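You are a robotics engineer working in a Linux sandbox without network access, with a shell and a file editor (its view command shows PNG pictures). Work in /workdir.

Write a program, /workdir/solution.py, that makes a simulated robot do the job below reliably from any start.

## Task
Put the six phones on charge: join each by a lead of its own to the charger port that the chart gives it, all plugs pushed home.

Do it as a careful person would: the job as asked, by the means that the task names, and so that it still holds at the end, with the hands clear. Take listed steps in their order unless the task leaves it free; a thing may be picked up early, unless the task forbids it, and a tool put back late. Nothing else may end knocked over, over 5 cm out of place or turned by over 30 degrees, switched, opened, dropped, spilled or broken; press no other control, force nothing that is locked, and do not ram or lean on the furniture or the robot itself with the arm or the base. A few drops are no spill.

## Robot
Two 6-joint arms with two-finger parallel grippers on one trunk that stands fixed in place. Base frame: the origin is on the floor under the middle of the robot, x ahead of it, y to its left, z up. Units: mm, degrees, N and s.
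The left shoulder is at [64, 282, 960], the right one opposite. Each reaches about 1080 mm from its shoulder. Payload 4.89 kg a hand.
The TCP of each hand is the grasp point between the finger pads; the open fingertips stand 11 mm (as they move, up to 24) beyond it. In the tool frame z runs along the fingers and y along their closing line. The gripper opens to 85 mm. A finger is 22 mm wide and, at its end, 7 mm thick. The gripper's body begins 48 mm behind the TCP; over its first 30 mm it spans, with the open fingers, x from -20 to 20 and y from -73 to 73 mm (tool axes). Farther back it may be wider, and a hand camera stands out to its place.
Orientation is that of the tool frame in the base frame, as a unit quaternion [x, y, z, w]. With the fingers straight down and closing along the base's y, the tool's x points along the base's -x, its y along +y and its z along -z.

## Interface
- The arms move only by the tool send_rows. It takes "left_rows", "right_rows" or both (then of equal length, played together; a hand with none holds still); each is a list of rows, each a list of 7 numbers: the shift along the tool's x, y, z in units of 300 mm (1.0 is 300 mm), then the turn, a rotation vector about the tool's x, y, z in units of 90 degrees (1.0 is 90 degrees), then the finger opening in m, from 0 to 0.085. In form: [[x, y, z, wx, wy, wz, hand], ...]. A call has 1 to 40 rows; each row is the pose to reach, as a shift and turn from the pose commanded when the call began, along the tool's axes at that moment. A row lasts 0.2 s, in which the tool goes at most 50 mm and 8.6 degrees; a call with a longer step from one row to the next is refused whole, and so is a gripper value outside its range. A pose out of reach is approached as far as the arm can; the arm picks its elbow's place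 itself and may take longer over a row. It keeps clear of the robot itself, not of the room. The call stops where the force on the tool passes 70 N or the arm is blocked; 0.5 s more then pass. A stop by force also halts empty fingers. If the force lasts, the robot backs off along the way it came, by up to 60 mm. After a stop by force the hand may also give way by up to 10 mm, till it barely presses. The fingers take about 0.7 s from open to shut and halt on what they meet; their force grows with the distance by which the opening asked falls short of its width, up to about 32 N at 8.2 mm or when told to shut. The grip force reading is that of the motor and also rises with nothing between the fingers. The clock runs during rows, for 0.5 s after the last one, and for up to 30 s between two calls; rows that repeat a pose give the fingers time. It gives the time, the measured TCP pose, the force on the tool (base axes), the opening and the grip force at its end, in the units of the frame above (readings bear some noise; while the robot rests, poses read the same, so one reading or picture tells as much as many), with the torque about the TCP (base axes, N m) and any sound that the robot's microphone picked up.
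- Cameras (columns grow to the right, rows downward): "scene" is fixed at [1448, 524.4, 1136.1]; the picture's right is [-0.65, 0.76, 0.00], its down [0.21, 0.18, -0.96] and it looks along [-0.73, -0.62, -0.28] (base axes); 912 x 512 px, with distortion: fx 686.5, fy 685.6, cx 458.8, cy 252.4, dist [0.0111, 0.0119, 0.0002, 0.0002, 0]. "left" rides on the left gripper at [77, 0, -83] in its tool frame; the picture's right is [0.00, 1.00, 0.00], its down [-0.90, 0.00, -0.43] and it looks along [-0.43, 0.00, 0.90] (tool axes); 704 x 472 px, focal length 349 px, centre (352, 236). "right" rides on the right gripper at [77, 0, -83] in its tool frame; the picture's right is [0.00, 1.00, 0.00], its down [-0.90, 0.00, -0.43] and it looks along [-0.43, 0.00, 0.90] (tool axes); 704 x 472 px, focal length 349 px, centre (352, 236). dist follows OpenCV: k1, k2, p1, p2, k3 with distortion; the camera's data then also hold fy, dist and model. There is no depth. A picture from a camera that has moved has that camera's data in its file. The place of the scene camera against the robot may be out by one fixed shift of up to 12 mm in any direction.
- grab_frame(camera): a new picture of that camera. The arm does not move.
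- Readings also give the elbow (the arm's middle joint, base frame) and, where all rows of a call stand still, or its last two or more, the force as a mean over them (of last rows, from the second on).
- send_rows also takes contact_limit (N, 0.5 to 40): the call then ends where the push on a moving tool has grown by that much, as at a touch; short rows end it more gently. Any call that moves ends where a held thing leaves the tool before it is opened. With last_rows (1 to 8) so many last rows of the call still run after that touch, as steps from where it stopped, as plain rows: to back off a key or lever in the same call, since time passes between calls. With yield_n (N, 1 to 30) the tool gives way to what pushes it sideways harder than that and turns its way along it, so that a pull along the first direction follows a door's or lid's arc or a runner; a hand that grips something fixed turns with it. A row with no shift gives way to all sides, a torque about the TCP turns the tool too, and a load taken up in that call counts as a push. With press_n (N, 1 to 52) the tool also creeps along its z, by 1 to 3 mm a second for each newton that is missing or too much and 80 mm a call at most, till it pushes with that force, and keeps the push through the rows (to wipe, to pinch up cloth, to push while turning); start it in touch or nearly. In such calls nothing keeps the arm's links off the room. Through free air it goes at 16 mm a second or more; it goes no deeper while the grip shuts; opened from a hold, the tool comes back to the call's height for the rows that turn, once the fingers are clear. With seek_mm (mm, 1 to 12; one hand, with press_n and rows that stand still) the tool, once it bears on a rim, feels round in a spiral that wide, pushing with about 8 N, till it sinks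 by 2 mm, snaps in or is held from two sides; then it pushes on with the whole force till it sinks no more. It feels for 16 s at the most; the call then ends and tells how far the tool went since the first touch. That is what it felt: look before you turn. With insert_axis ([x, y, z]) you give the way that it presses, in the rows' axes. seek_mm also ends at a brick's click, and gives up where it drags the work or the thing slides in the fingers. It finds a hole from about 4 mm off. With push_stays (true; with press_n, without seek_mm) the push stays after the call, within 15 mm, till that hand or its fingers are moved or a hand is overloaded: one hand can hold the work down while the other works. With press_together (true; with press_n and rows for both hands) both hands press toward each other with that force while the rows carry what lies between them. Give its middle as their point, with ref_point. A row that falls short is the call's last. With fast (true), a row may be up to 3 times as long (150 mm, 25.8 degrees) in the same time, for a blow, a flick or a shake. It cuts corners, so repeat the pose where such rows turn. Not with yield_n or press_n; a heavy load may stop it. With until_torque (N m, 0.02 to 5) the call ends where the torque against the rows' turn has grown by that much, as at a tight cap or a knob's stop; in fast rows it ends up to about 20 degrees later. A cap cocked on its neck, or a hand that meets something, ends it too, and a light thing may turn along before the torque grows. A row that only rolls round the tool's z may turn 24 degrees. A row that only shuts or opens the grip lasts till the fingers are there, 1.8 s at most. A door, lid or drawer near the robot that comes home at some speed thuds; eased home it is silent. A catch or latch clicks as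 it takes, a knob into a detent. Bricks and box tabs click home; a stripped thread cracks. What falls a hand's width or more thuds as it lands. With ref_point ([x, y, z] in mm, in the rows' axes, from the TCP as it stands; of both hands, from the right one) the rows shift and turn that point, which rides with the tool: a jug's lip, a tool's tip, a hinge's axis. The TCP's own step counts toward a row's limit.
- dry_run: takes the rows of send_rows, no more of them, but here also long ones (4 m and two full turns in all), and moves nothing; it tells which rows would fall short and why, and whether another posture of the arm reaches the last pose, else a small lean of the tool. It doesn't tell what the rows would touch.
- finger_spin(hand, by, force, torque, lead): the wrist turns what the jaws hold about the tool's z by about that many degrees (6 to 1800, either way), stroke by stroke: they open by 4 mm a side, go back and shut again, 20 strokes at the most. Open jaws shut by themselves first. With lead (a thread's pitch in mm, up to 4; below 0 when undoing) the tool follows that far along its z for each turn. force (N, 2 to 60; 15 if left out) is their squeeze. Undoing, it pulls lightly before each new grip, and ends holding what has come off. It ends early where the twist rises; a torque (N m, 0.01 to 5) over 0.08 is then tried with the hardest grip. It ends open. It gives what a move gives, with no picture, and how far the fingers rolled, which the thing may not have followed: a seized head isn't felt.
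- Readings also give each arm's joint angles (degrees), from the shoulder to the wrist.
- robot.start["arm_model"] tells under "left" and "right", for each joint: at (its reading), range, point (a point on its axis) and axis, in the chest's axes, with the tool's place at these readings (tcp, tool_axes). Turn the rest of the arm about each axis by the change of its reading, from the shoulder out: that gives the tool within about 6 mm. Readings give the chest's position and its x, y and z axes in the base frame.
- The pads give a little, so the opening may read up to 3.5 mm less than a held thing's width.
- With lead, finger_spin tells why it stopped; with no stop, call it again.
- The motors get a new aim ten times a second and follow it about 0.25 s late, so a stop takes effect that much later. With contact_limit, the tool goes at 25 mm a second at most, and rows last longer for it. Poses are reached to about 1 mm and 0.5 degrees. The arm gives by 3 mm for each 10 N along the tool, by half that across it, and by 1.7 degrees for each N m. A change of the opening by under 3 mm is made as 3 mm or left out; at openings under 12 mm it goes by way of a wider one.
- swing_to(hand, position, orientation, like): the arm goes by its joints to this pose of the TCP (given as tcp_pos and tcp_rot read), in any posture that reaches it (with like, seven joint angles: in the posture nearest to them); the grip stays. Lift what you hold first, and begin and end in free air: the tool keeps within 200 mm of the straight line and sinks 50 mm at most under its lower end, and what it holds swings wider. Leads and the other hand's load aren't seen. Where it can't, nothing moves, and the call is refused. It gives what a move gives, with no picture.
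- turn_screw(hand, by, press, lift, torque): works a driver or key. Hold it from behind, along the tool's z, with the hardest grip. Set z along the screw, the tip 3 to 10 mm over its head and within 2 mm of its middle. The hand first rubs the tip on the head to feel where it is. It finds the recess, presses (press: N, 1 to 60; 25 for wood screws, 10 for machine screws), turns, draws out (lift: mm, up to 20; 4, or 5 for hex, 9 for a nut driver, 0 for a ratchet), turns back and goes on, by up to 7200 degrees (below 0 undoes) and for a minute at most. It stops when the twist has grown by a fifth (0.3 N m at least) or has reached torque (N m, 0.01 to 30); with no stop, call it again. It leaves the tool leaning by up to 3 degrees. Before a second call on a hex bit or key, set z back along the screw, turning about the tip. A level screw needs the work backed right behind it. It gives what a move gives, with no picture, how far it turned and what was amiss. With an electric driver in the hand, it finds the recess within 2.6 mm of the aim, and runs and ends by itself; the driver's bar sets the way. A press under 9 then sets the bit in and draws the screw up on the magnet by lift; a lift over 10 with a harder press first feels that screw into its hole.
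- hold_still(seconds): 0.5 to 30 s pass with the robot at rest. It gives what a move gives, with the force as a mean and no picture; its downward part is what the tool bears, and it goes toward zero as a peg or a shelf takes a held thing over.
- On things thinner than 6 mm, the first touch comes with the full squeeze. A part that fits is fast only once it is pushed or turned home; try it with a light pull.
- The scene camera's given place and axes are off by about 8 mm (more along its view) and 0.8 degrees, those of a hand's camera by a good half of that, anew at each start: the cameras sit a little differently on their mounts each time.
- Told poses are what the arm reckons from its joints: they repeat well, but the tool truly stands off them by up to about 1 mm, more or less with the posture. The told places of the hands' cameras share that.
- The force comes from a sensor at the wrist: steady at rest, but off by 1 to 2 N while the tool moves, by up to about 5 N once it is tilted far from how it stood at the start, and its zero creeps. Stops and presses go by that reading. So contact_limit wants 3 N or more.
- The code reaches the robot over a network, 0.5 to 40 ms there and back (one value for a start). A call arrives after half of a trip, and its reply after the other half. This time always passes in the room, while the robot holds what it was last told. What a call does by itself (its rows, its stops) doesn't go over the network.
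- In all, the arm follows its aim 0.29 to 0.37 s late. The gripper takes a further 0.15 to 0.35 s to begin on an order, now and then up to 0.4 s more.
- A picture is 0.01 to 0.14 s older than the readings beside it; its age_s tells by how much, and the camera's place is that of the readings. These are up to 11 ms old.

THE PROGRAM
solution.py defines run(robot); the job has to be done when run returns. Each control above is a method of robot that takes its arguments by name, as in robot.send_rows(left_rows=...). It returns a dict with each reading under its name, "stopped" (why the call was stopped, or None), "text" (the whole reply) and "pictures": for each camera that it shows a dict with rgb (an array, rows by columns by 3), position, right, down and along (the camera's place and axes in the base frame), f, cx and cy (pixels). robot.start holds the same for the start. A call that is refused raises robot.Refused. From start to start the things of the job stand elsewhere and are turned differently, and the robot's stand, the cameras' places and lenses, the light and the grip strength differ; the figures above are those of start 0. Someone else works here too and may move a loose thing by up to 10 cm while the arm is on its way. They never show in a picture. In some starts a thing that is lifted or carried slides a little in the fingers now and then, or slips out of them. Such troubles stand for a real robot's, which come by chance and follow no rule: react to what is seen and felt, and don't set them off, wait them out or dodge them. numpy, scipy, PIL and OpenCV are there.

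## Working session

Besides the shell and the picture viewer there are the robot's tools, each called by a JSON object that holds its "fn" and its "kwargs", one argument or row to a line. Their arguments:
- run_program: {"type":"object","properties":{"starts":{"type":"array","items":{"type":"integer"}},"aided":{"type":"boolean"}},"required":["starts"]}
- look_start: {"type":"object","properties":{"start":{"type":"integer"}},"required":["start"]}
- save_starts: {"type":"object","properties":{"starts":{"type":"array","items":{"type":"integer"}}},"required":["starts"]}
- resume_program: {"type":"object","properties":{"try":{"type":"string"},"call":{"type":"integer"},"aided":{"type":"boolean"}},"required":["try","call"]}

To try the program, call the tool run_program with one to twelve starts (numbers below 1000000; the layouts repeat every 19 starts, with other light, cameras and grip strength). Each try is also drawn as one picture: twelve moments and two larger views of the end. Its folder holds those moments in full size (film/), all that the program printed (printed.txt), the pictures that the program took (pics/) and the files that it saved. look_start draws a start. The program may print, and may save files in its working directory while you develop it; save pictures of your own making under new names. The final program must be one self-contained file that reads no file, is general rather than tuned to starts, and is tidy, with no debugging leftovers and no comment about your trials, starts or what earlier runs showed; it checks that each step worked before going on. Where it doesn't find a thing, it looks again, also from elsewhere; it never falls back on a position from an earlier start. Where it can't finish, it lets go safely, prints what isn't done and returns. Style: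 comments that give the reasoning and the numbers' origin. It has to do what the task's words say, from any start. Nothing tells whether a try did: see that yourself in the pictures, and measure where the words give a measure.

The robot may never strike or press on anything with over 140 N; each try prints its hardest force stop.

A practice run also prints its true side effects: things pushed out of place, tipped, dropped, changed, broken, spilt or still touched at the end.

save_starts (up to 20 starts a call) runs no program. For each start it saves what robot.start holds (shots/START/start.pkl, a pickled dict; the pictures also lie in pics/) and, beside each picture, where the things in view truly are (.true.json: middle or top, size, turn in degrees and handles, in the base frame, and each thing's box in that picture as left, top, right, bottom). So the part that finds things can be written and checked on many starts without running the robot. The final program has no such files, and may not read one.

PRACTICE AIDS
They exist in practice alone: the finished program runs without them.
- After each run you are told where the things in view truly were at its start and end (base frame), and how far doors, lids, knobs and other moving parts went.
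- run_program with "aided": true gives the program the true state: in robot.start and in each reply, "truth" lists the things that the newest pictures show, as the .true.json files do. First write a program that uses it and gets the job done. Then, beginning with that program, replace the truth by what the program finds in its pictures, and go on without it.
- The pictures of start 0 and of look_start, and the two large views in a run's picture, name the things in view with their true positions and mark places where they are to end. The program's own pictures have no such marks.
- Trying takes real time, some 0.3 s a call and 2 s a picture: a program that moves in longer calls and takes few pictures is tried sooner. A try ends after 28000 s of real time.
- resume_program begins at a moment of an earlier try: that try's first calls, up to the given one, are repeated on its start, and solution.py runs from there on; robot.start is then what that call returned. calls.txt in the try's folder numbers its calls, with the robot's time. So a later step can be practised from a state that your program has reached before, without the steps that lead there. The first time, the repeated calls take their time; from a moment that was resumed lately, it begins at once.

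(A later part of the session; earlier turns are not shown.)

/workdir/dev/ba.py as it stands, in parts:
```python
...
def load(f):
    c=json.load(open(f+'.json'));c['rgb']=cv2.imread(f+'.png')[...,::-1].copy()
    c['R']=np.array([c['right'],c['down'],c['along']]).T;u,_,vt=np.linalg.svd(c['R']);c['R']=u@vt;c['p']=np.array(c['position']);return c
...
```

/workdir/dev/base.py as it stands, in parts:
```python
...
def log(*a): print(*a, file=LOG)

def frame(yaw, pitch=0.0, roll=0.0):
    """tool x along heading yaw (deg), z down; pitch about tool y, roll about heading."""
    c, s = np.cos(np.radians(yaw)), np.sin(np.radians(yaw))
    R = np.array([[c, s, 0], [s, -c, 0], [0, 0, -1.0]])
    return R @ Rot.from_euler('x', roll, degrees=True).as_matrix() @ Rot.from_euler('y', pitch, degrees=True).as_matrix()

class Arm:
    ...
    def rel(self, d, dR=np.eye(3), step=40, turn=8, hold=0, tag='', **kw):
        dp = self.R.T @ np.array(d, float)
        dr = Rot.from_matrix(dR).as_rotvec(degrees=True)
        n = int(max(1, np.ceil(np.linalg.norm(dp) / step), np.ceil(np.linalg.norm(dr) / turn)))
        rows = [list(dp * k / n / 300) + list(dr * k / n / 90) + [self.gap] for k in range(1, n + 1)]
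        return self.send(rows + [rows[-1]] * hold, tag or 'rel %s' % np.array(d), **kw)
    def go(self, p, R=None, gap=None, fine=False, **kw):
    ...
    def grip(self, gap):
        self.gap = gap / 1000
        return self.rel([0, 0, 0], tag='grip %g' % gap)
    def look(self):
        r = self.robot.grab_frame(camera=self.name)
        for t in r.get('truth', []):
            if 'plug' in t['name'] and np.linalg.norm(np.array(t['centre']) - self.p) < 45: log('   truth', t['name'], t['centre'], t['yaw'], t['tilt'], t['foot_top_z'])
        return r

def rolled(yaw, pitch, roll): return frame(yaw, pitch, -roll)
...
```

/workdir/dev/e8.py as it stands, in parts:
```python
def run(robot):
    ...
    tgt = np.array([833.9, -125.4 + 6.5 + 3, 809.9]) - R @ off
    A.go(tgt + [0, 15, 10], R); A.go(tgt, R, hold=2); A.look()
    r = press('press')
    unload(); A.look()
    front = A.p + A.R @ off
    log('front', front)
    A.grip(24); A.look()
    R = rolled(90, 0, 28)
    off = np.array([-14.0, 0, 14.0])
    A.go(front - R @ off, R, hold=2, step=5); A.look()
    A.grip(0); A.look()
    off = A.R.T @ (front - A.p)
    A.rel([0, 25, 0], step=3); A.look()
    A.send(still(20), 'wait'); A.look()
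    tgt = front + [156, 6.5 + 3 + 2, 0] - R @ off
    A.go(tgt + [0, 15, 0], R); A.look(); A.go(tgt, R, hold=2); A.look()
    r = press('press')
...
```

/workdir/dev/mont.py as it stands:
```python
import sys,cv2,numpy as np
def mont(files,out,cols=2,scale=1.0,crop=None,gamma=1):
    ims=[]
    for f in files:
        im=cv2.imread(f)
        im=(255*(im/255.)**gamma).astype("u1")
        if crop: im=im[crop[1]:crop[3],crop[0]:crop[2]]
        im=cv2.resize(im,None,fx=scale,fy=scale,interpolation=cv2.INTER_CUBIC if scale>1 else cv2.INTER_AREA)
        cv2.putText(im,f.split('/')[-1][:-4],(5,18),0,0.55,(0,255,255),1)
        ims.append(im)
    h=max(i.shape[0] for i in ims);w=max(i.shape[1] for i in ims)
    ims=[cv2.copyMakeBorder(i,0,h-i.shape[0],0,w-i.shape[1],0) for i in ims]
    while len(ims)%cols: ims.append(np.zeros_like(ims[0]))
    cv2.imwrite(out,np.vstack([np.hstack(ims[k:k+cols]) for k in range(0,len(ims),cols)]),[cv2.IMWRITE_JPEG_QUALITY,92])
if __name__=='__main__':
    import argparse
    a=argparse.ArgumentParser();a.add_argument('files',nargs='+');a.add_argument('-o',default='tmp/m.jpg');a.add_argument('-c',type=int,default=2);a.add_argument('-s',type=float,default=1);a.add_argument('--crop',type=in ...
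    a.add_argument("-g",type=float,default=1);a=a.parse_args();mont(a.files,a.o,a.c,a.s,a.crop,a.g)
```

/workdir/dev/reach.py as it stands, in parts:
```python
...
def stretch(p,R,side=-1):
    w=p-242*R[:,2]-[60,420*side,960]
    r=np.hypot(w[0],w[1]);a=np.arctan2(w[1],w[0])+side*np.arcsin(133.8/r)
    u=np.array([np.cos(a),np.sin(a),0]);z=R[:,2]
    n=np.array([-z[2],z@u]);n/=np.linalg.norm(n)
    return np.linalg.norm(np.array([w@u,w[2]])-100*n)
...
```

View /workdir/tmp/m.jpg

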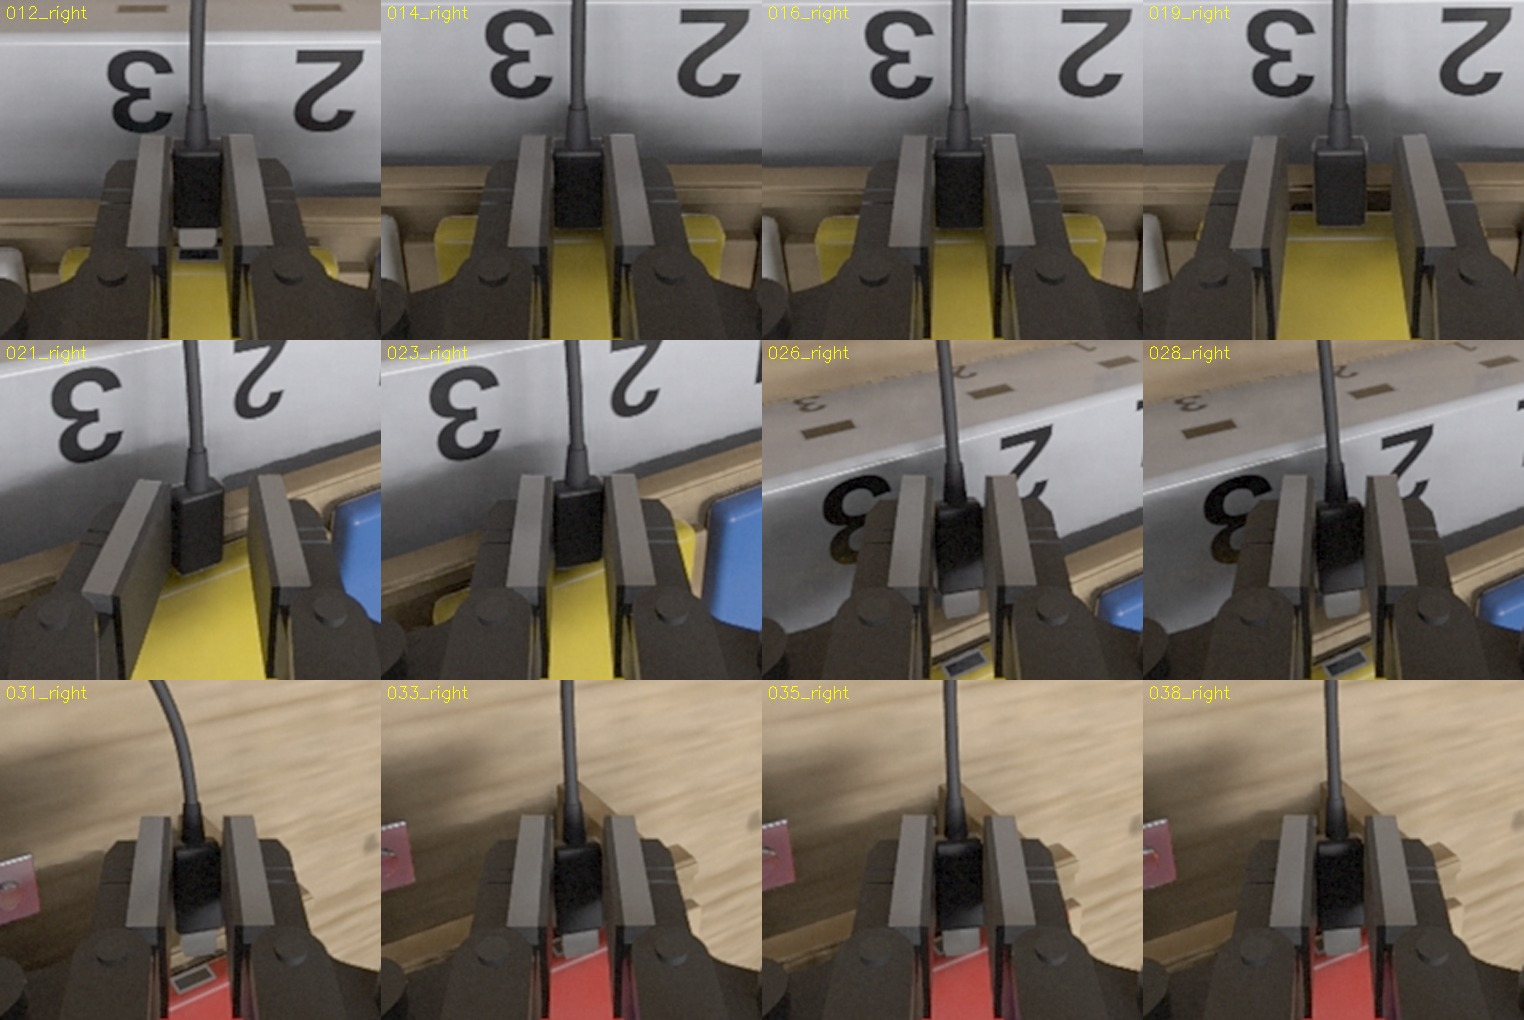

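```bash
cd /workdir; cat > dev/e9.py <<'E'
def run(robot):
    L, A = Arm(robot, 'left'), Arm(robot, 'right')
    def touch(tag, d):
        r = A.rel(d, step=1.0, contact_limit=3, tag=tag); return A.p.copy()
    A.go([800, -100, 950], frame(90), gap=12)
    # side view by the left camera
    L.go([800, 130, 935], frame(270, 60)); L.look()
    A.grip(24); L.look()
    A.go([800, -100, 950], frame(180)); L.look()
    L.go([650, 300, 1050], frame(180))
    A.go([800, 100, 850], frame(90), gap=12)
    for gap, pitch, roll in [(12, 0, 0), (12, 0, 10), (12, 0, 20), (12, 0, 30), (12, 0, 45), (12, 20, 0), (12, -30, 0)]:
        R = rolled(90, pitch, roll)
        low = min((R @ [sx * 11, sy * (gap / 2 + 5.8), 24.8])[2] for sx in (-1, 1) for sy in (-1, 1))
        c = np.array([600., -30, 740]) - 24.8 * R[:, 2] * [1, 1, 0]
        A.go(c + [0, 0, -low + 40], R, gap=gap)
        A.go(c + [0, 0, -low + 4 + roll * 0.4], R)
        p = touch('touch', [0, 0, -8 - roll * 0.4])
        log('RESULT', gap, pitch, roll, 'lowest model point z', p[2] + low, 'F', A.F)
        A.rel([0, 0, 30])
    A.go([700, -40, 900], frame(90), gap=0)
    for dy in (2, 6, 10, 14):
        A.go([833, -125.5 + dy + 11, 812 + 24.8], frame(90))
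        p = touch('touch', [0, 0, -24])
        log('SHELF', dy, 'tip z', p[2] - 24.8, A.F)
        A.go([833, -125.5 + dy + 11, 812 + 24.8])
E
cat dev/base.py dev/e9.py > solution.py
```

```text
(no output)
```

{"fn": "run_program", "kwargs": {
  "starts": [0]
}}

```text
start 0: the program ran to its end; ended at 93 s after 50 calls; force stops 0; side effects: none; picture: runs/010_start0/film.png
truly, at the start (base frame, mm): white charging lead middle [959.0, 71.0, 743.0]; wide white plug middle [1016.0, -26.0, 744.0], turned -160.0 degrees; small white plug middle [985.0, -38.0, 743.0], turned -156.0 degrees; black charging lead middle [918.0, 75.0, 743.0]; wide black plug middle [933.0, -40.0, 744.0], turned -174.0 degrees; small black plug middle [888.0, -30.0, 743.0], turned 176.0 degrees; white charging lead middle [819.0, 74.0, 743.0]; wide white plug middle [851.0, -33.0, 744.0], turned -174.0 degrees; small white plug middle [817.0, -38.0, 743.0], turned -178.0 degrees; black charging lead middle [786.0, 133.0, 743.0]; wide black plug middle [790.0, 19.0, 745.0], turned 170.0 degrees; small black plug middle [754.0, 27.0, 743.0], turned 171.0 degrees; white charging lead middle [724.0, 67.0, 742.0]; wide white plug middle [737.0, -45.0, 744.0], turned 177.0 degrees; small white plug middle [699.0, -43.0, 743.0], turned 177.0 degrees; black charging lead middle [669.0, 177.0, 741.0]
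truly, at the end (base frame, mm): white charging lead middle [959.0, 71.0, 743.0]; wide white plug middle [1016.0, -26.0, 744.0], turned -160.0 degrees; small white plug middle [985.0, -38.0, 743.0], turned -156.0 degrees; black charging lead middle [918.0, 75.0, 743.0]; wide black plug middle [933.0, -40.0, 744.0], turned -174.0 degrees; small black plug middle [888.0, -30.0, 743.0], turned 176.0 degrees; white charging lead middle [819.0, 74.0, 743.0]; wide white plug middle [851.0, -33.0, 744.0], turned -174.0 degrees; small white plug middle [817.0, -38.0, 743.0], turned -178.0 degrees; black charging lead middle [786.0, 133.0, 743.0]; wide black plug middle [790.0, 19.0, 745.0], turned 170.0 degrees; small black plug middle [754.0, 27.0, 743.0], turned 171.0 degrees; white charging lead middle [724.0, 67.0, 742.0]; wide white plug middle [737.0, -45.0, 744.0], turned 177.0 degrees; small white plug middle [699.0, -43.0, 743.0], turned 177.0 degrees; black charging lead middle [669.0, 177.0, 741.0]
```

```bash
cd /workdir; grep -E "RESULT|SHELF" runs/010_start0/log.txt | cut -c1-200; grep -E "^l " runs/010_start0/log.txt | cut -c1-120; python3 dev/mont.py $(ls runs/010_start0/pics/*_left.png | tail -n 3) -c 2 -s 1 -g 0.6 -o tmp/m.jpg
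```

```text
RESULT 12 0 0 lowest model point z 740.3000000000001 F [-0.3 -0.7  0.7]
RESULT 12 0 10 lowest model point z 740.2277192288275 F [0.4 0.1 1.4]
RESULT 12 0 20 lowest model point z 740.2597853132665 F [0.3 0.7 1.1]
RESULT 12 0 30 lowest model point z 740.1225699861459 F [0.2 0.7 1.4]
RESULT 12 0 45 lowest model point z 740.4198918085723 F [0.3 1.2 1.5]
RESULT 12 20 0 lowest model point z 740.1334014279272 F [ 0.3 -0.1 -0.3]
RESULT 12 -30 0 lowest model point z 740.5225699861459 F [-1.   0.1  1.1]
SHELF 2 tip z 803.1 [-0.5  0.1  0.8]
SHELF 6 tip z 787.8000000000001 [ 0.3 -0.2  0.3]
SHELF 10 tip z 788.0 [ 0.  -0.2  0.5]
SHELF 14 tip z 787.8000000000001 [0.  0.  0.2]
l go [800. 130. 935.] -> [800.4 129.9 935.4] F [-1.7 -0.3  1.3] T [0.18, -0.08, 0.31] gap 85.1 0.1 t 6.8  
l go [ 650.  300. 1050.] -> [ 649.   299.  1049.8] F [ 0.7  0.2 -0.2] T [-0.06, 0.1, 0.01] gap 85.1 0.1 t 14.8  
```

View /workdir/tmp/m.jpg

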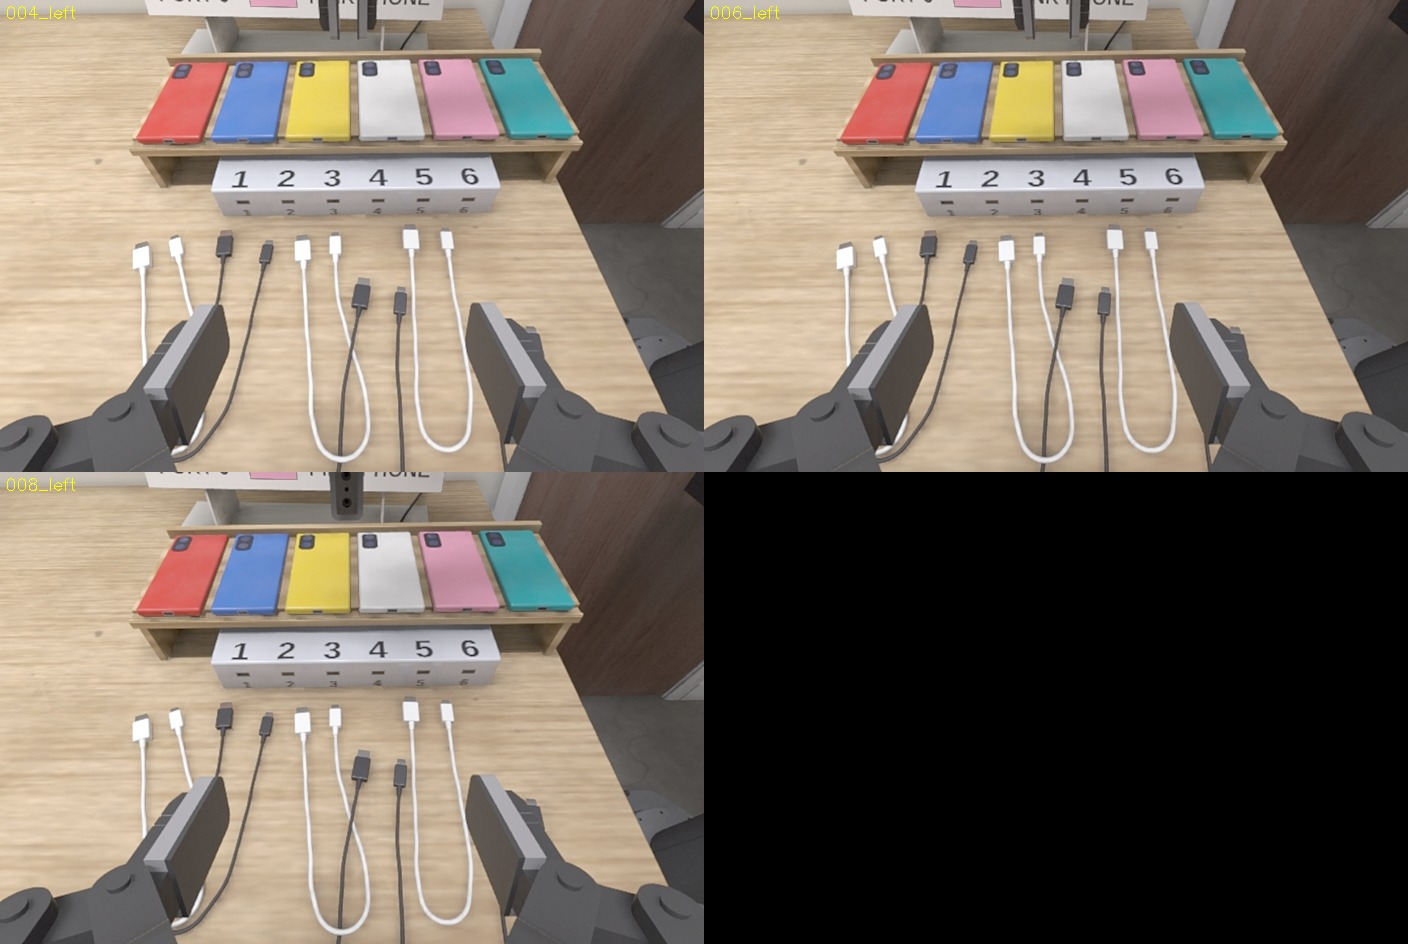

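```bash
cd /workdir
sed -i 's/off = np.array(\[-14.0, 0, 14.0\])/off = np.array([-19.5, 0, 14.0])/' dev/e8.py; cat dev/base.py dev/e8.py > solution.py
```

```text
(no output)
```

{"fn": "run_program", "kwargs": {
  "starts": [0],
  "aided": true
}}

```text
start 0: the program ran to its end; ended at 37 s after 36 calls; force stops 0; side effects: none; picture: runs/011_start0/film.png
truly, at the start (base frame, mm): white charging lead middle [959.0, 71.0, 743.0]; wide white plug middle [1016.0, -26.0, 744.0], turned -160.0 degrees; small white plug middle [985.0, -38.0, 743.0], turned -156.0 degrees; black charging lead middle [918.0, 75.0, 743.0]; wide black plug middle [933.0, -40.0, 744.0], turned -174.0 degrees; small black plug middle [888.0, -30.0, 743.0], turned 176.0 degrees; white charging lead middle [819.0, 74.0, 743.0]; wide white plug middle [851.0, -33.0, 744.0], turned -174.0 degrees; small white plug middle [817.0, -38.0, 743.0], turned -178.0 degrees; black charging lead middle [786.0, 133.0, 743.0]; wide black plug middle [790.0, 19.0, 745.0], turned 170.0 degrees; small black plug middle [754.0, 27.0, 743.0], turned 171.0 degrees; white charging lead middle [724.0, 67.0, 742.0]; wide white plug middle [737.0, -45.0, 744.0], turned 177.0 degrees; small white plug middle [699.0, -43.0, 743.0], turned 177.0 degrees; black charging lead middle [669.0, 177.0, 741.0]
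truly, at the end (base frame, mm): white charging lead middle [948.0, 62.0, 743.0]; wide white plug middle [1016.0, -26.0, 744.0], turned -157.0 degrees; small white plug middle [988.0, -45.0, 744.0], turned -150.0 degrees; black charging lead middle [1010.0, -4.0, 770.0]; wide black plug middle [915.0, -46.0, 744.0], turned 136.0 degrees; small black plug middle [990.0, -118.0, 809.0], turned 180.0 degrees; white charging lead middle [819.0, 74.0, 743.0]; wide white plug middle [851.0, -33.0, 744.0], turned -174.0 degrees; small white plug middle [817.0, -38.0, 743.0], turned -178.0 degrees; black charging lead middle [786.0, 133.0, 743.0]; wide black plug middle [790.0, 19.0, 745.0], turned 170.0 degrees; small black plug middle [754.0, 27.0, 743.0], turned 171.0 degrees; white charging lead middle [724.0, 67.0, 742.0]; wide white plug middle [737.0, -45.0, 744.0], turned 177.0 degrees; small white plug middle [699.0, -43.0, 743.0], turned 177.0 degrees; black charging lead middle [669.0, 177.0, 741.0]
```

```bash
cd /workdir; tail -n 26 runs/011_start0/log.txt | cut -c1-170; python3 dev/mont.py $(ls runs/011_start0/pics/*_right.png | tail -n +8 | head -8) -c 4 -s 1.7 --crop 240 200 464 400 -g 0.6 -o tmp/m.jpg
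```

```text
r press -> [ 833.8 -114.1  831. ] F [ 1.9 19.6 -1.5] T [0.44, -0.04, 0.0] gap 12.0 31.8 t 14.1  ['heard: snap']
   truth small black plug [834.0, -119.0, 808.0] -179.0 92 [805.0, 812.0]
r rel [0.   8.17 0.  ] -> [ 834.  -113.6  830.7] F [-0.1  0.9  0.1] T [0.09, -0.02, -0.01] gap 12.0 31.6 t 15.5  
   truth small black plug [834.0, -118.0, 808.0] -180.0 93 [804.0, 812.0]
front [ 834.02 -126.77  808.89]
r grip 24 -> [ 834.  -113.6  830.7] F [ 0.  -0.2  0.3] T [0.02, 0.0, -0.01] gap 23.9 0.0 t 16.8  
   truth small black plug [834.0, -118.0, 808.0] -180.0 91 [805.0, 812.0]
r go [ 827.45 -107.27  821.25] -> [ 827.9 -106.8  821.9] F [0.4 0.6 1.1] T [-0.1, 0.13, -0.08] gap 23.9 0.1 t 18.8  
   truth small black plug [834.0, -118.0, 808.0] -180.0 91 [805.0, 812.0]
r grip 0 -> [ 827.9 -106.7  821.9] F [0.6 0.7 1. ] T [-0.1, 0.17, -0.06] gap 13.7 31.4 t 20.3  
   truth small black plug [834.0, -118.0, 809.0] 179.0 91 [805.0, 812.0]
r rel [ 0 25  0] -> [827.9 -82.5 821.7] F [0.2 0.7 0.9] T [-0.11, 0.09, -0.08] gap 13.7 31.6 t 22.9  ['heard: pop']
   truth small black plug [834.0, -94.0, 808.0] 179.0 91 [804.0, 812.0]
r wait -> [827.8 -82.4 821.7] F [0.4 0.5 0.5] T [-0.09, 0.09, -0.07] gap 13.7 31.7 t 27.6  
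   truth small black plug [834.0, -94.0, 808.0] 179.0 91 [804.0, 812.0]
r go [983.86 -80.2  821.88] -> [983.7 -80.1 822.3] F [-0.3  0.8  1.1] T [-0.13, 0.03, -0.08] gap 13.7 31.9 t 29.2  
   truth small black plug [990.0, -92.0, 809.0] 179.0 91 [805.0, 812.0]
r go [983.86 -95.2  821.88] -> [984.1 -95.  821.3] F [0.  0.9 0.9] T [-0.14, 0.07, -0.08] gap 13.7 31.4 t 30.6  
   truth small black plug [991.0, -106.0, 808.0] 179.0 91 [804.0, 811.0]
r press -> [ 983.3 -107.3  822.5] F [ 1.9 19.6  2. ] T [0.1, 0.04, 0.08] gap 13.7 31.5 t 33.3  ['heard: snap']
   truth small black plug [990.0, -119.0, 809.0] -180.0 90 [805.0, 812.0]
r rel [0.   8.17 0.  ] -> [ 983.7 -107.1  822.4] F [-1.2  3.1  1.6] T [-0.1, 0.08, -0.05] gap 13.7 31.7 t 34.7  
   truth small black plug [990.0, -118.0, 809.0] 179.0 90 [805.0, 812.0]
r grip 24 -> [ 984.2 -108.   821.5] F [0.7 0.7 0.2] T [-0.11, 0.14, -0.08] gap 23.9 0.0 t 36.0  
   truth small black plug [990.0, -118.0, 809.0] 180.0 90 [805.0, 812.0]
r go [ 965.42 -108.    856.82] -> [ 965.4 -107.2  856.8] F [-0.1  1.   0.4] T [-0.14, 0.02, -0.11] gap 23.9 0.0 t 37.0  
```

View /workdir/tmp/m.jpg

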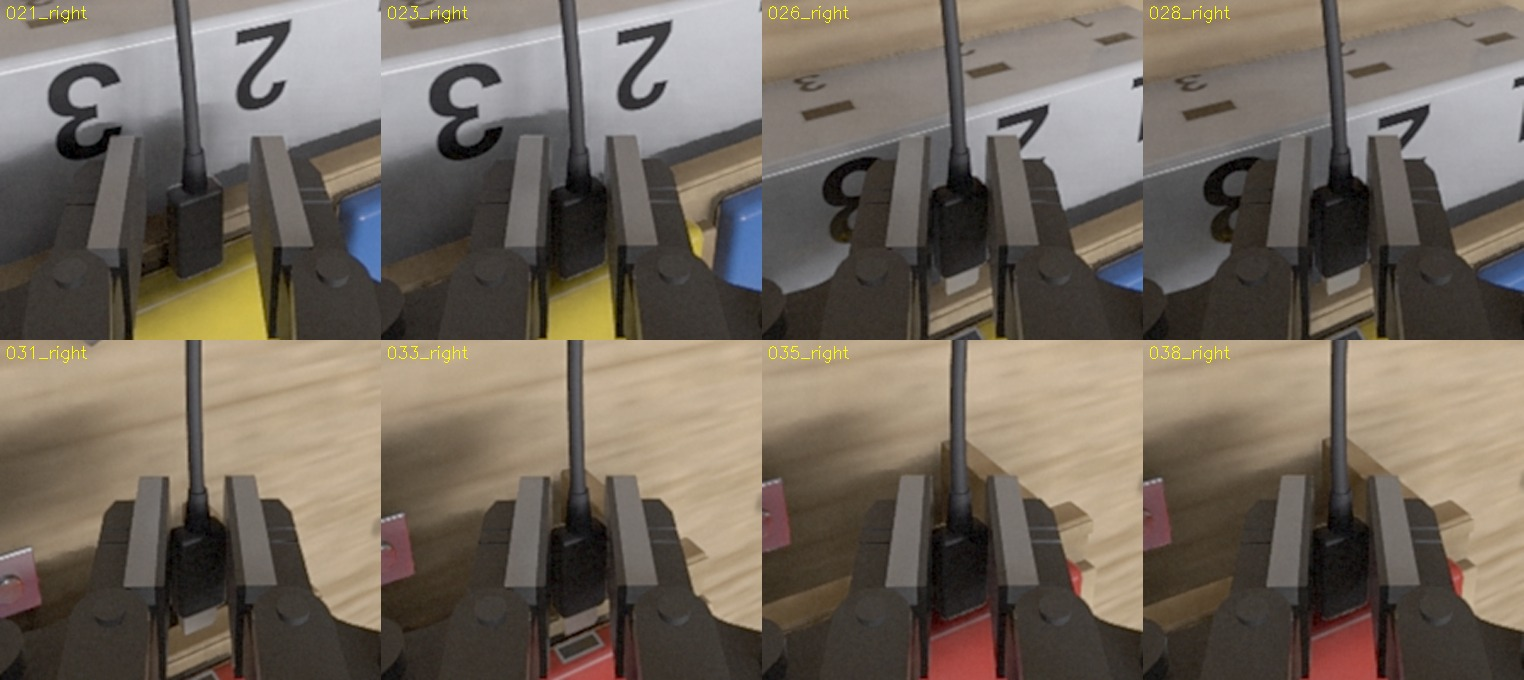

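```bash
cd /workdir
python3 - <<'E'
import pickle,numpy as np
np.set_printoptions(suppress=True,precision=1,linewidth=200)
for s in range(19):
    d=pickle.load(open(f'shots/{s}/start.pkl','rb'));m=d['arm_model']['right']
    print(s,d['chest position'],np.array(d['chest axes'])[0],np.array(m['point'])[:2].ravel(),d['right_tcp_pos'],d['left_tcp_pos'],d['pictures']['right']['f'],d['pictures']['right']['rgb'].shape[:2], d['pictures']['right'].get('dist'))
print(d.keys()); print(m); print({k:v for k,v in d['pictures']['right'].items() if k!='rgb'})
E
python3 dev/mont.py shots/{1,2,3,4,5,6,7,8,9,10,11,12}/pics/000_scene.png -c 3 -s 0.55 -o tmp/m.jpg
```

```text
0 [-0.1, -0.1, 959.9] [1. 0. 0.] [  60.  -420.     0.    45.8 -282.7    0. ] [666.2, -222.9, 1047.5] [654.4, 302.0, 999.9] 348.8 (472, 704) None
1 [-0.1, 0.0, 960.1] [1. 0. 0.] [  60.  -420.     0.    45.8 -282.7    0. ] [506.8, -238.9, 1102.2] [571.4, 227.1, 1078.3] 348.8 (472, 704) None
2 [-0.1, -0.0, 959.9] [1. 0. 0.] [  60.  -420.     0.    35.2 -284.3    0. ] [524.0, -198.8, 1060.1] [522.2, 203.4, 1046.9] 348.8 (472, 704) None
3 [0.1, -0.0, 959.9] [1. 0. 0.] [  60.  -420.     0.    56.5 -282.     0. ] [620.9, -271.9, 1059.5] [527.7, 189.1, 1100.4] 348.8 (472, 704) None
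4 [-0.2, -0.1, 960.0] [1. 0. 0.] [  60.  -420.     0.    62.3 -282.     0. ] [634.6, -295.7, 1031.5] [550.5, 105.8, 1002.2] 348.8 (472, 704) None
5 [0.2, -0.2, 960.0] [1. 0. 0.] [  60.  -420.     0.    54.3 -282.1    0. ] [584.1, -263.9, 996.8] [597.2, 224.8, 1009.1] 348.8 (472, 704) None
6 [-0.1, 0.1, 960.1] [1. 0. 0.] [  60.  -420.     0.    41.5 -283.2    0. ] [513.9, -223.8, 1093.7] [590.9, 180.4, 1064.4] 348.8 (472, 704) None
7 [-0.1, 0.1, 959.9] [1. 0. 0.] [  60.  -420.     0.    53.5 -282.2    0. ] [602.4, -260.1, 1090.4] [547.4, 262.1, 1057.0] 348.8 (472, 704) None
8 [-0.1, -0.1, 960.1] [1. 0. 0.] [  60.  -420.     0.    36.8 -284.     0. ] [521.6, -205.3, 1000.4] [555.0, 219.3, 1017.1] 348.8 (472, 704) None
9 [0.1, -0.1, 960.1] [1. 0. 0.] [  60.  -420.     0.    52.2 -282.2    0. ] [496.6, -261.2, 1007.4] [597.1, 302.0, 1058.7] 348.8 (472, 704) None
10 [0.0, 0.2, 960.3] [1. 0. 0.] [  60.  -420.     0.    41.4 -283.3    0. ] [514.7, -223.1, 1051.9] [641.5, 197.3, 1012.1] 348.8 (472, 704) None
11 [0.1, 0.1, 960.0] [1. 0. 0.] [  60.  -420.     0.    55.9 -282.1    0. ] [533.8, -271.7, 1039.5] [637.9, 331.6, 1030.3] 348.8 (472, 704) None
12 [-0.1, 0.1, 959.9] [1. 0. 0.] [  60.  -420.     0.    36.9 -284.     0. ] [607.4, -191.0, 1053.7] [609.2, 307.6, 1007.5] 348.8 (472, 704) None
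13 [-0.1, 0.2, 960.0] [1. 0. 0.] [  60.  -420.     0.    36.3 -284.1    0. ] [576.2, -193.7, 1002.4] [532.4, 175.4, 1084.8] 348.8 (472, 704) None
14 [-0.1, -0.1, 959.8] [1. 0. 0.] [  60.  -420.     0.    36.4 -284.     0. ] [584.5, -192.8, 1051.6] [624.0, 198.0, 1031.6] 348.8 (472, 704) None
15 [0.2, -0.1, 960.0] [1. 0. 0.] [  60.  -420.     0.    53.2 -282.2    0. ] [494.5, -264.6, 1091.1] [519.2, 211.8, 1025.6] 348.8 (472, 704) None
16 [0.1, -0.1, 960.0] [1. 0. 0.] [  60.  -420.     0.    52.1 -282.2    0. ] [496.9, -260.8, 1093.3] [505.8, 241.6, 1068.4] 348.8 (472, 704) None
17 [-0.0, 0.1, 959.9] [1. 0. 0.] [  60.  -420.     0.    39.5 -283.5    0. ] [604.9, -202.6, 1077.1] [557.8, 225.0, 1096.6] 348.8 (472, 704) None
18 [-0.0, 0.1, 960.1] [1. 0. 0.] [  60.  -420.     0.    35.6 -284.2    0. ] [621.0, -183.4, 1060.0] [696.9, 367.6, 1060.5] 348.8 (472, 704) None
dict_keys(['stopped', 'text', 'clock', 'left_tcp_pos', 'left_tcp_rot', 'left_force', 'left_ft_torque', 'left_finger_gap', 'left_grasp_force', 'left_joint angles', 'left_elbow', 'right_tcp_pos', 'right_tcp_rot', 'right_force', 'right_ft_torque', 'right_finger_gap', 'right_grasp_force', 'right_joint angles', 'right_elbow', 'chest position', 'chest axes', 'pictures', 'arm_model'])
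{'at': [10.17, 14.68, 0.0, 85.48, 100.25, 90.04, 10.09], 'range': [[-170.0, 170.0], [-95.0, 112.0], [0.0, 0.0], [2.0, 164.0], [-66.0, 273.0], [-170.0, 170.0], [-175.0, 175.0]], 'point': [[60.0, -420.0, 0.0], [35.6, -284.2, 0.0], [35.6, -284.2, 0.0], [164.8, -394.1, 411.1], [544.6, -326.0, 342.0], [522.2, -201.0, 342.0], [620.8, -183.4, 242.1]], 'axis': [[0.0, 0.0, 1.0], [-0.1765, 0.9843, 0.0], [0.0, 0.0, 0.0], [-0.1765, 0.9843, 0.0], [0.1765, -0.9843, 0.0], [-0.9843, -0.1765, -0.0016], [0.0017, -0.0004, -1.0]], 'slides': [False, False, False, False, False, False, False], 'tcp': [621.0, -183.4, 100.1], 'tool_axes': [[-1.0, -0.0014, -0.0017], [-0.0014, 1.0, -0.0004], [0.0017, -0.0004, -1.0]]}
{'position': array([ 544.4, -183.2, 1143.8]), 'right': array([-0.,  1., -0.]), 'down': array([0.9, 0. , 0.4]), 'along': array([ 0.4,  0. , -0.9]), 'f': 348.8, 'cx': 352.0, 'cy': 236.0, 'age_s': 0.03}
```

View /workdir/tmp/m.jpg

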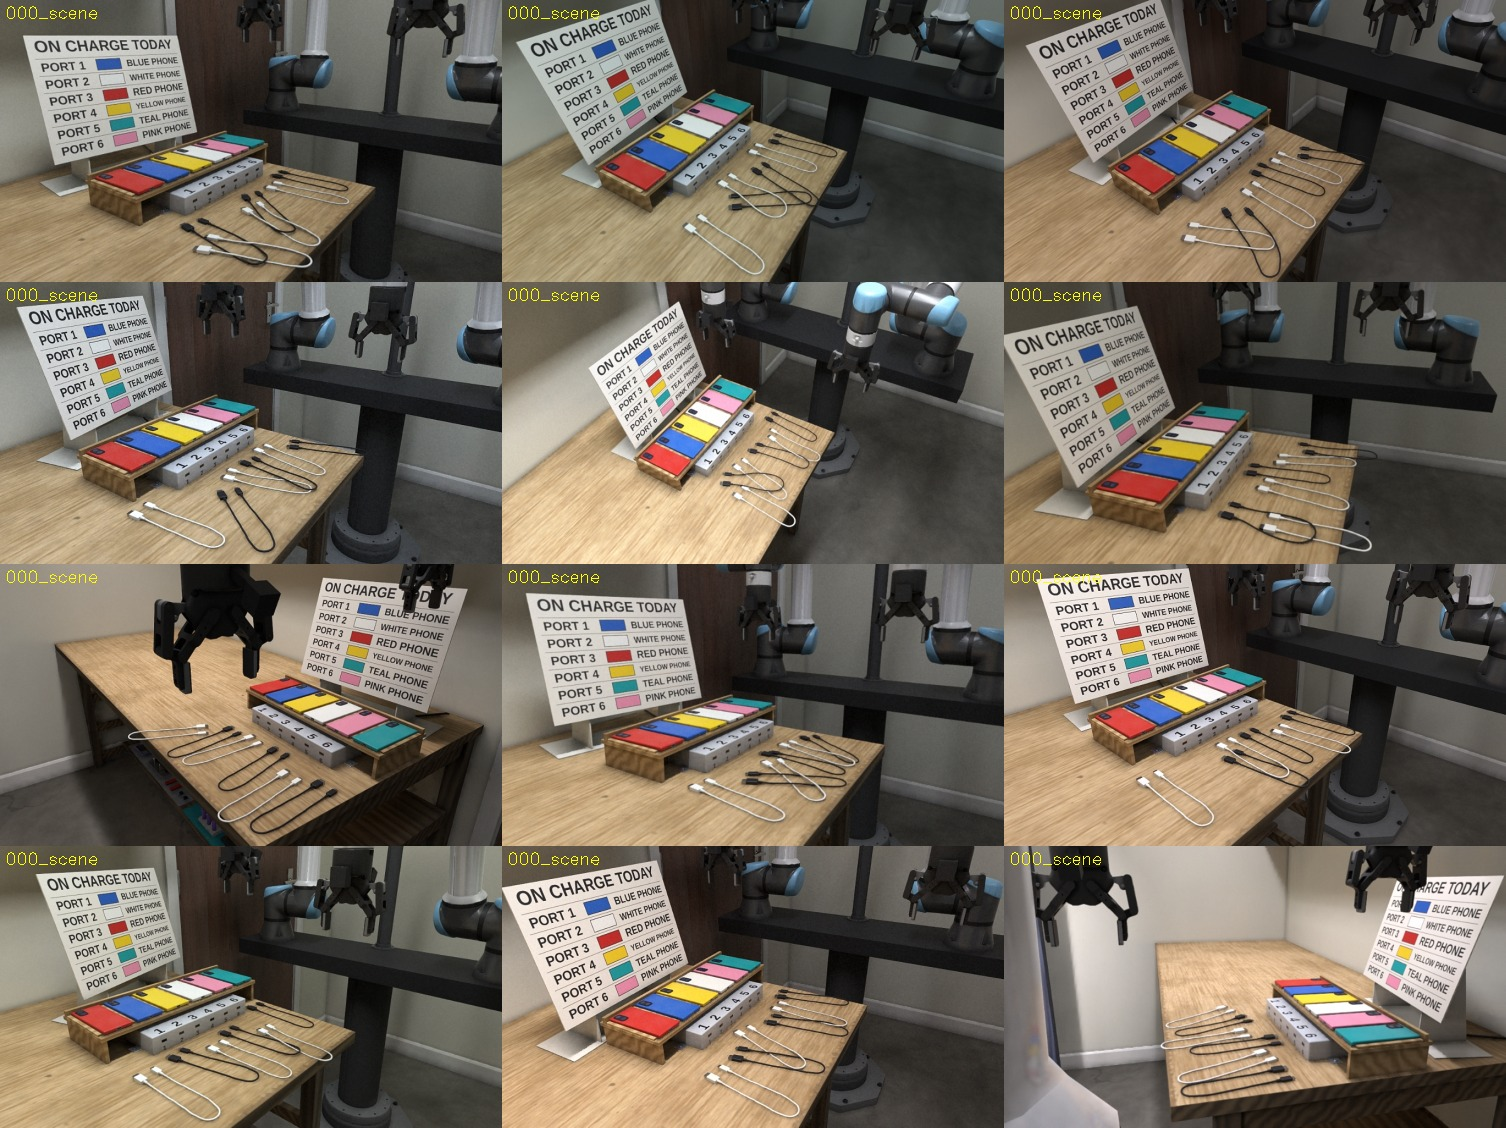

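```bash
cd /workdir; cat dev/stations.py | tail -20; cat > dev/fetch.py <<'E'
import sys,json,glob; sys.path.insert(0,'dev')
from reach import *
def box(x,y,z0,z1): return [[a*x,b*y,z] for a in(-1,1) for b in(-1,0,1) for z in np.linspace(z0,z1,4)]
def hull(g): return np.array(box(11,g/2+13,-13,16)+box(14,g/2+35,-48,-13)+box(20,73,-78,-48)+box(40,45,-150,-78)+box(55,55,-300,-150))
FACE={0:-78,4:-168}
for s in range(19):
    seen={}
    for f in glob.glob(f'shots/{s}/pics/*.true.json'):
        d=json.load(open(f)); d=d if isinstance(d,list) else d.get('things',d)
        for t in d:
            if 'plug' in t['name']: seen[tuple(t['centre'])]=t
    L=sorted(seen.values(),key=lambda t:t['centre'][0])
    face=FACE.get(s,min(-78,min(t['centre'][1] for t in L if t['centre'][0]<940)-35))
    line=''
    for t in L[-3:]:
        psi=(t['yaw']-90)%360;c=np.array(t['centre'])+5*np.array([np.cos(np.radians(psi)),np.sin(np.radians(psi)),0]);c[2]=740
        out=[]
        for side in (-1,1):
            best=None
            for phi in range(0,55,5):
                for beta in range(0,65,5):
                    h=psi-phi if side<0 else psi+phi+180
                    R=frame(h,beta);p=c-R@[-11,0,24.8]*(beta>0)-R@[0,0,24.8]*(beta==0)
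                    if stretch(p,R,side)>812: continue
                    P=p+hull(36)@R.T
                    hit=((P[:,0]<1032)&(P[:,1]<face-42)&(P[:,2]<818))|((P[:,0]<947)&(P[:,1]<face+2)&(P[:,2]<786))|(P[:,2]<741)
                    if hit.any(): continue
                    cost=phi**2+0.5*beta**2
                    if best is None or cost<best[0]: best=(cost,phi,beta)
            out.append(best and best[1:])
        line+='  %s(%d,%d,%d) R%s L%s'%(t['name'][0],c[0],c[1],psi,*out)
    print(s,line)
E
python3 dev/fetch.py
```

```text
    xs=np.arange(400,1250,1.0);ys=np.arange(-500,200,1.0)
    X,Y=np.meshgrid(xs,ys);P=np.stack([X,Y,np.full_like(X,811)],-1)-c['position']
    z=P@c['along'];u=(P@c['right'])/z;v=(P@c['down'])/z
    r2=u*u+v*v;d=c.get('dist',np.zeros(5));k=1+d[0]*r2+d[1]*r2*r2
    o=cv2.remap(c['rgb'],(u*k*c['f']+c['cx']).astype('f4'),(v*k*c.get('fy',c['f'])+c['cy']).astype('f4'),1)
    h=cv2.cvtColor(o,cv2.COLOR_RGB2HSV)
    res={}
    for n,m in dict(red=((h[...,0]<6)|(h[...,0]>174))&(h[...,1]>170)&(h[...,2]>100),teal=(abs(h[...,0].astype(int)-89)<10)&(h[...,1]>130)&(h[...,2]>60)).items():
        N,lab,st,ce=cv2.connectedComponentsWithStats(m.astype('u1'))
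        ks=[k for k in range(1,N) if st[k,4]>4000]
        k=max(ks,key=lambda k:ce[k][1]);res[n]=ce[k]+[400,-500]
    d=res['red']-res['teal'];yaw=np.degrees(np.arctan2(d[1],d[0]));u=d/np.linalg.norm(d);n=np.array([-u[1],u[0]])
    red=res['red']+n*70;teal=res['teal']+n*70
    pl=[t for t in json.load(open(f'shots/{i}/pics/000_scene.true.json'))['things'] if 'plug' in t['name']]
    far=max(pl,key=lambda t:np.hypot(t['centre'][0]-60,t['centre'][1]+420))
    dr=lambda p:np.hypot(p[0]-60,p[1]+420);dl=lambda p:np.hypot(p[0]-60,p[1]-420)
    tcp=red+n*18
    print(i,'red',red.round(),'len %.0f yaw %.1f'%(np.linalg.norm(d),yaw),'dR %.0f dL %.0f'%(dr(tcp),dl(tcp)),'perp R %.0f L %.0f'%((tcp-[60,-420])@u,(tcp-[60,420])@u),'| far plug',far['centre'],far['yaw'],'dR %.0f dL %.0f'%(dr(far['centre']),dl(far['centre'])))
    out[i]=dict(red=red,yaw=yaw,plugs=pl)
pickle.dump(out,open('tmp/stations.pkl','wb'))
0   w(932,-35,96) R(10, 20) L(10, 25)  s(982,-33,114) RNone L(10, 35)  w(1014,-21,110) RNone L(20, 45)
1   w(981,-84,80) R(10, 25) L(35, 55)  s(980,-17,106) R(30, 40) L(10, 35)  w(1023,-3,108) R(50, 50) L(20, 45)
2   w(908,-6,127) R(30, 25) L(0, 10)  s(980,-55,83) R(10, 30) L(30, 45)  w(1017,-59,83) R(20, 40) L(50, 55)
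3   w(928,8,68) R(0, 20) L(20, 30)  s(998,-27,117) RNone L(10, 40)  w(1032,-8,115) RNone L(25, 45)
4   w(911,-83,57) R(0, 0) L(35, 40)  s(1020,-180,94) RNone LNone  w(1058,-178,94) RNone LNone
5   s(920,48,86) R(10, 25) L(0, 15)  w(934,-11,114) R(25, 30) L(0, 20)  w(958,45,86) R(15, 35) L(15, 25)
6   s(917,17,91) R(10, 20) L(5, 15)  w(946,-76,86) R(0, 20) L(20, 40)  w(955,17,91) R(15, 35) L(15, 25)
7   w(939,6,95) R(10, 30) L(5, 25)  s(960,76,64) R(5, 35) L(30, 30)  w(994,59,64) R(15, 40) L(40, 40)
8   w(931,29,115) R(25, 40) L(0, 15)  s(976,-39,83) R(20, 25) L(25, 45)  w(1014,-44,83) RNone L(45, 50)
9   w(873,28,99) R(0, 10) L(0, 0)  s(1011,-48,88) RNone L(40, 50)  w(1049,-49,88) RNone LNone
10   w(925,-29,105) R(10, 25) L(5, 20)  s(976,-19,92) R(20, 35) L(15, 40)  w(1014,-18,92) R(35, 40) L(30, 50)
11   w(935,9,103) R(15, 35) L(0, 20)  s(978,4,83) R(15, 35) L(20, 45)  w(1016,0,83) R(25, 45) L(35, 50)
12   w(921,1,115) R(25, 25) L(0, 15)  s(972,17,120) R(45, 40) L(0, 25)  w(1005,36,120) RNone L(10, 30)
13   w(877,25,78) R(0, 10) L(0, 0)  s(975,-52,78) R(10, 25) L(35, 40)  w(1013,-60,78) RNone LNone
14   w(921,0,92) R(10, 20) L(5, 20)  s(973,15,77) R(15, 30) L(25, 40)  w(1010,6,77) R(20, 45) L(40, 45)
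15   w(906,37,107) R(15, 30) L(5, 5)  s(972,45,104) R(35, 40) L(10, 25)  w(1009,54,104) R(50, 55) L(15, 35)
16   w(947,-32,85) R(10, 20) L(15, 35)  s(980,-19,94) R(20, 40) L(15, 40)  w(1017,-16,94) R(40, 40) L(30, 50)
17   w(926,-37,80) R(0, 15) L(15, 30)  s(965,35,62) R(5, 30) L(35, 35)  w(998,17,62) R(5, 40) L(45, 50)
18   w(909,55,107) R(15, 35) L(0, 5)  s(997,-48,90) RNone L(30, 50)  w(1036,-48,90) RNone LNone
```

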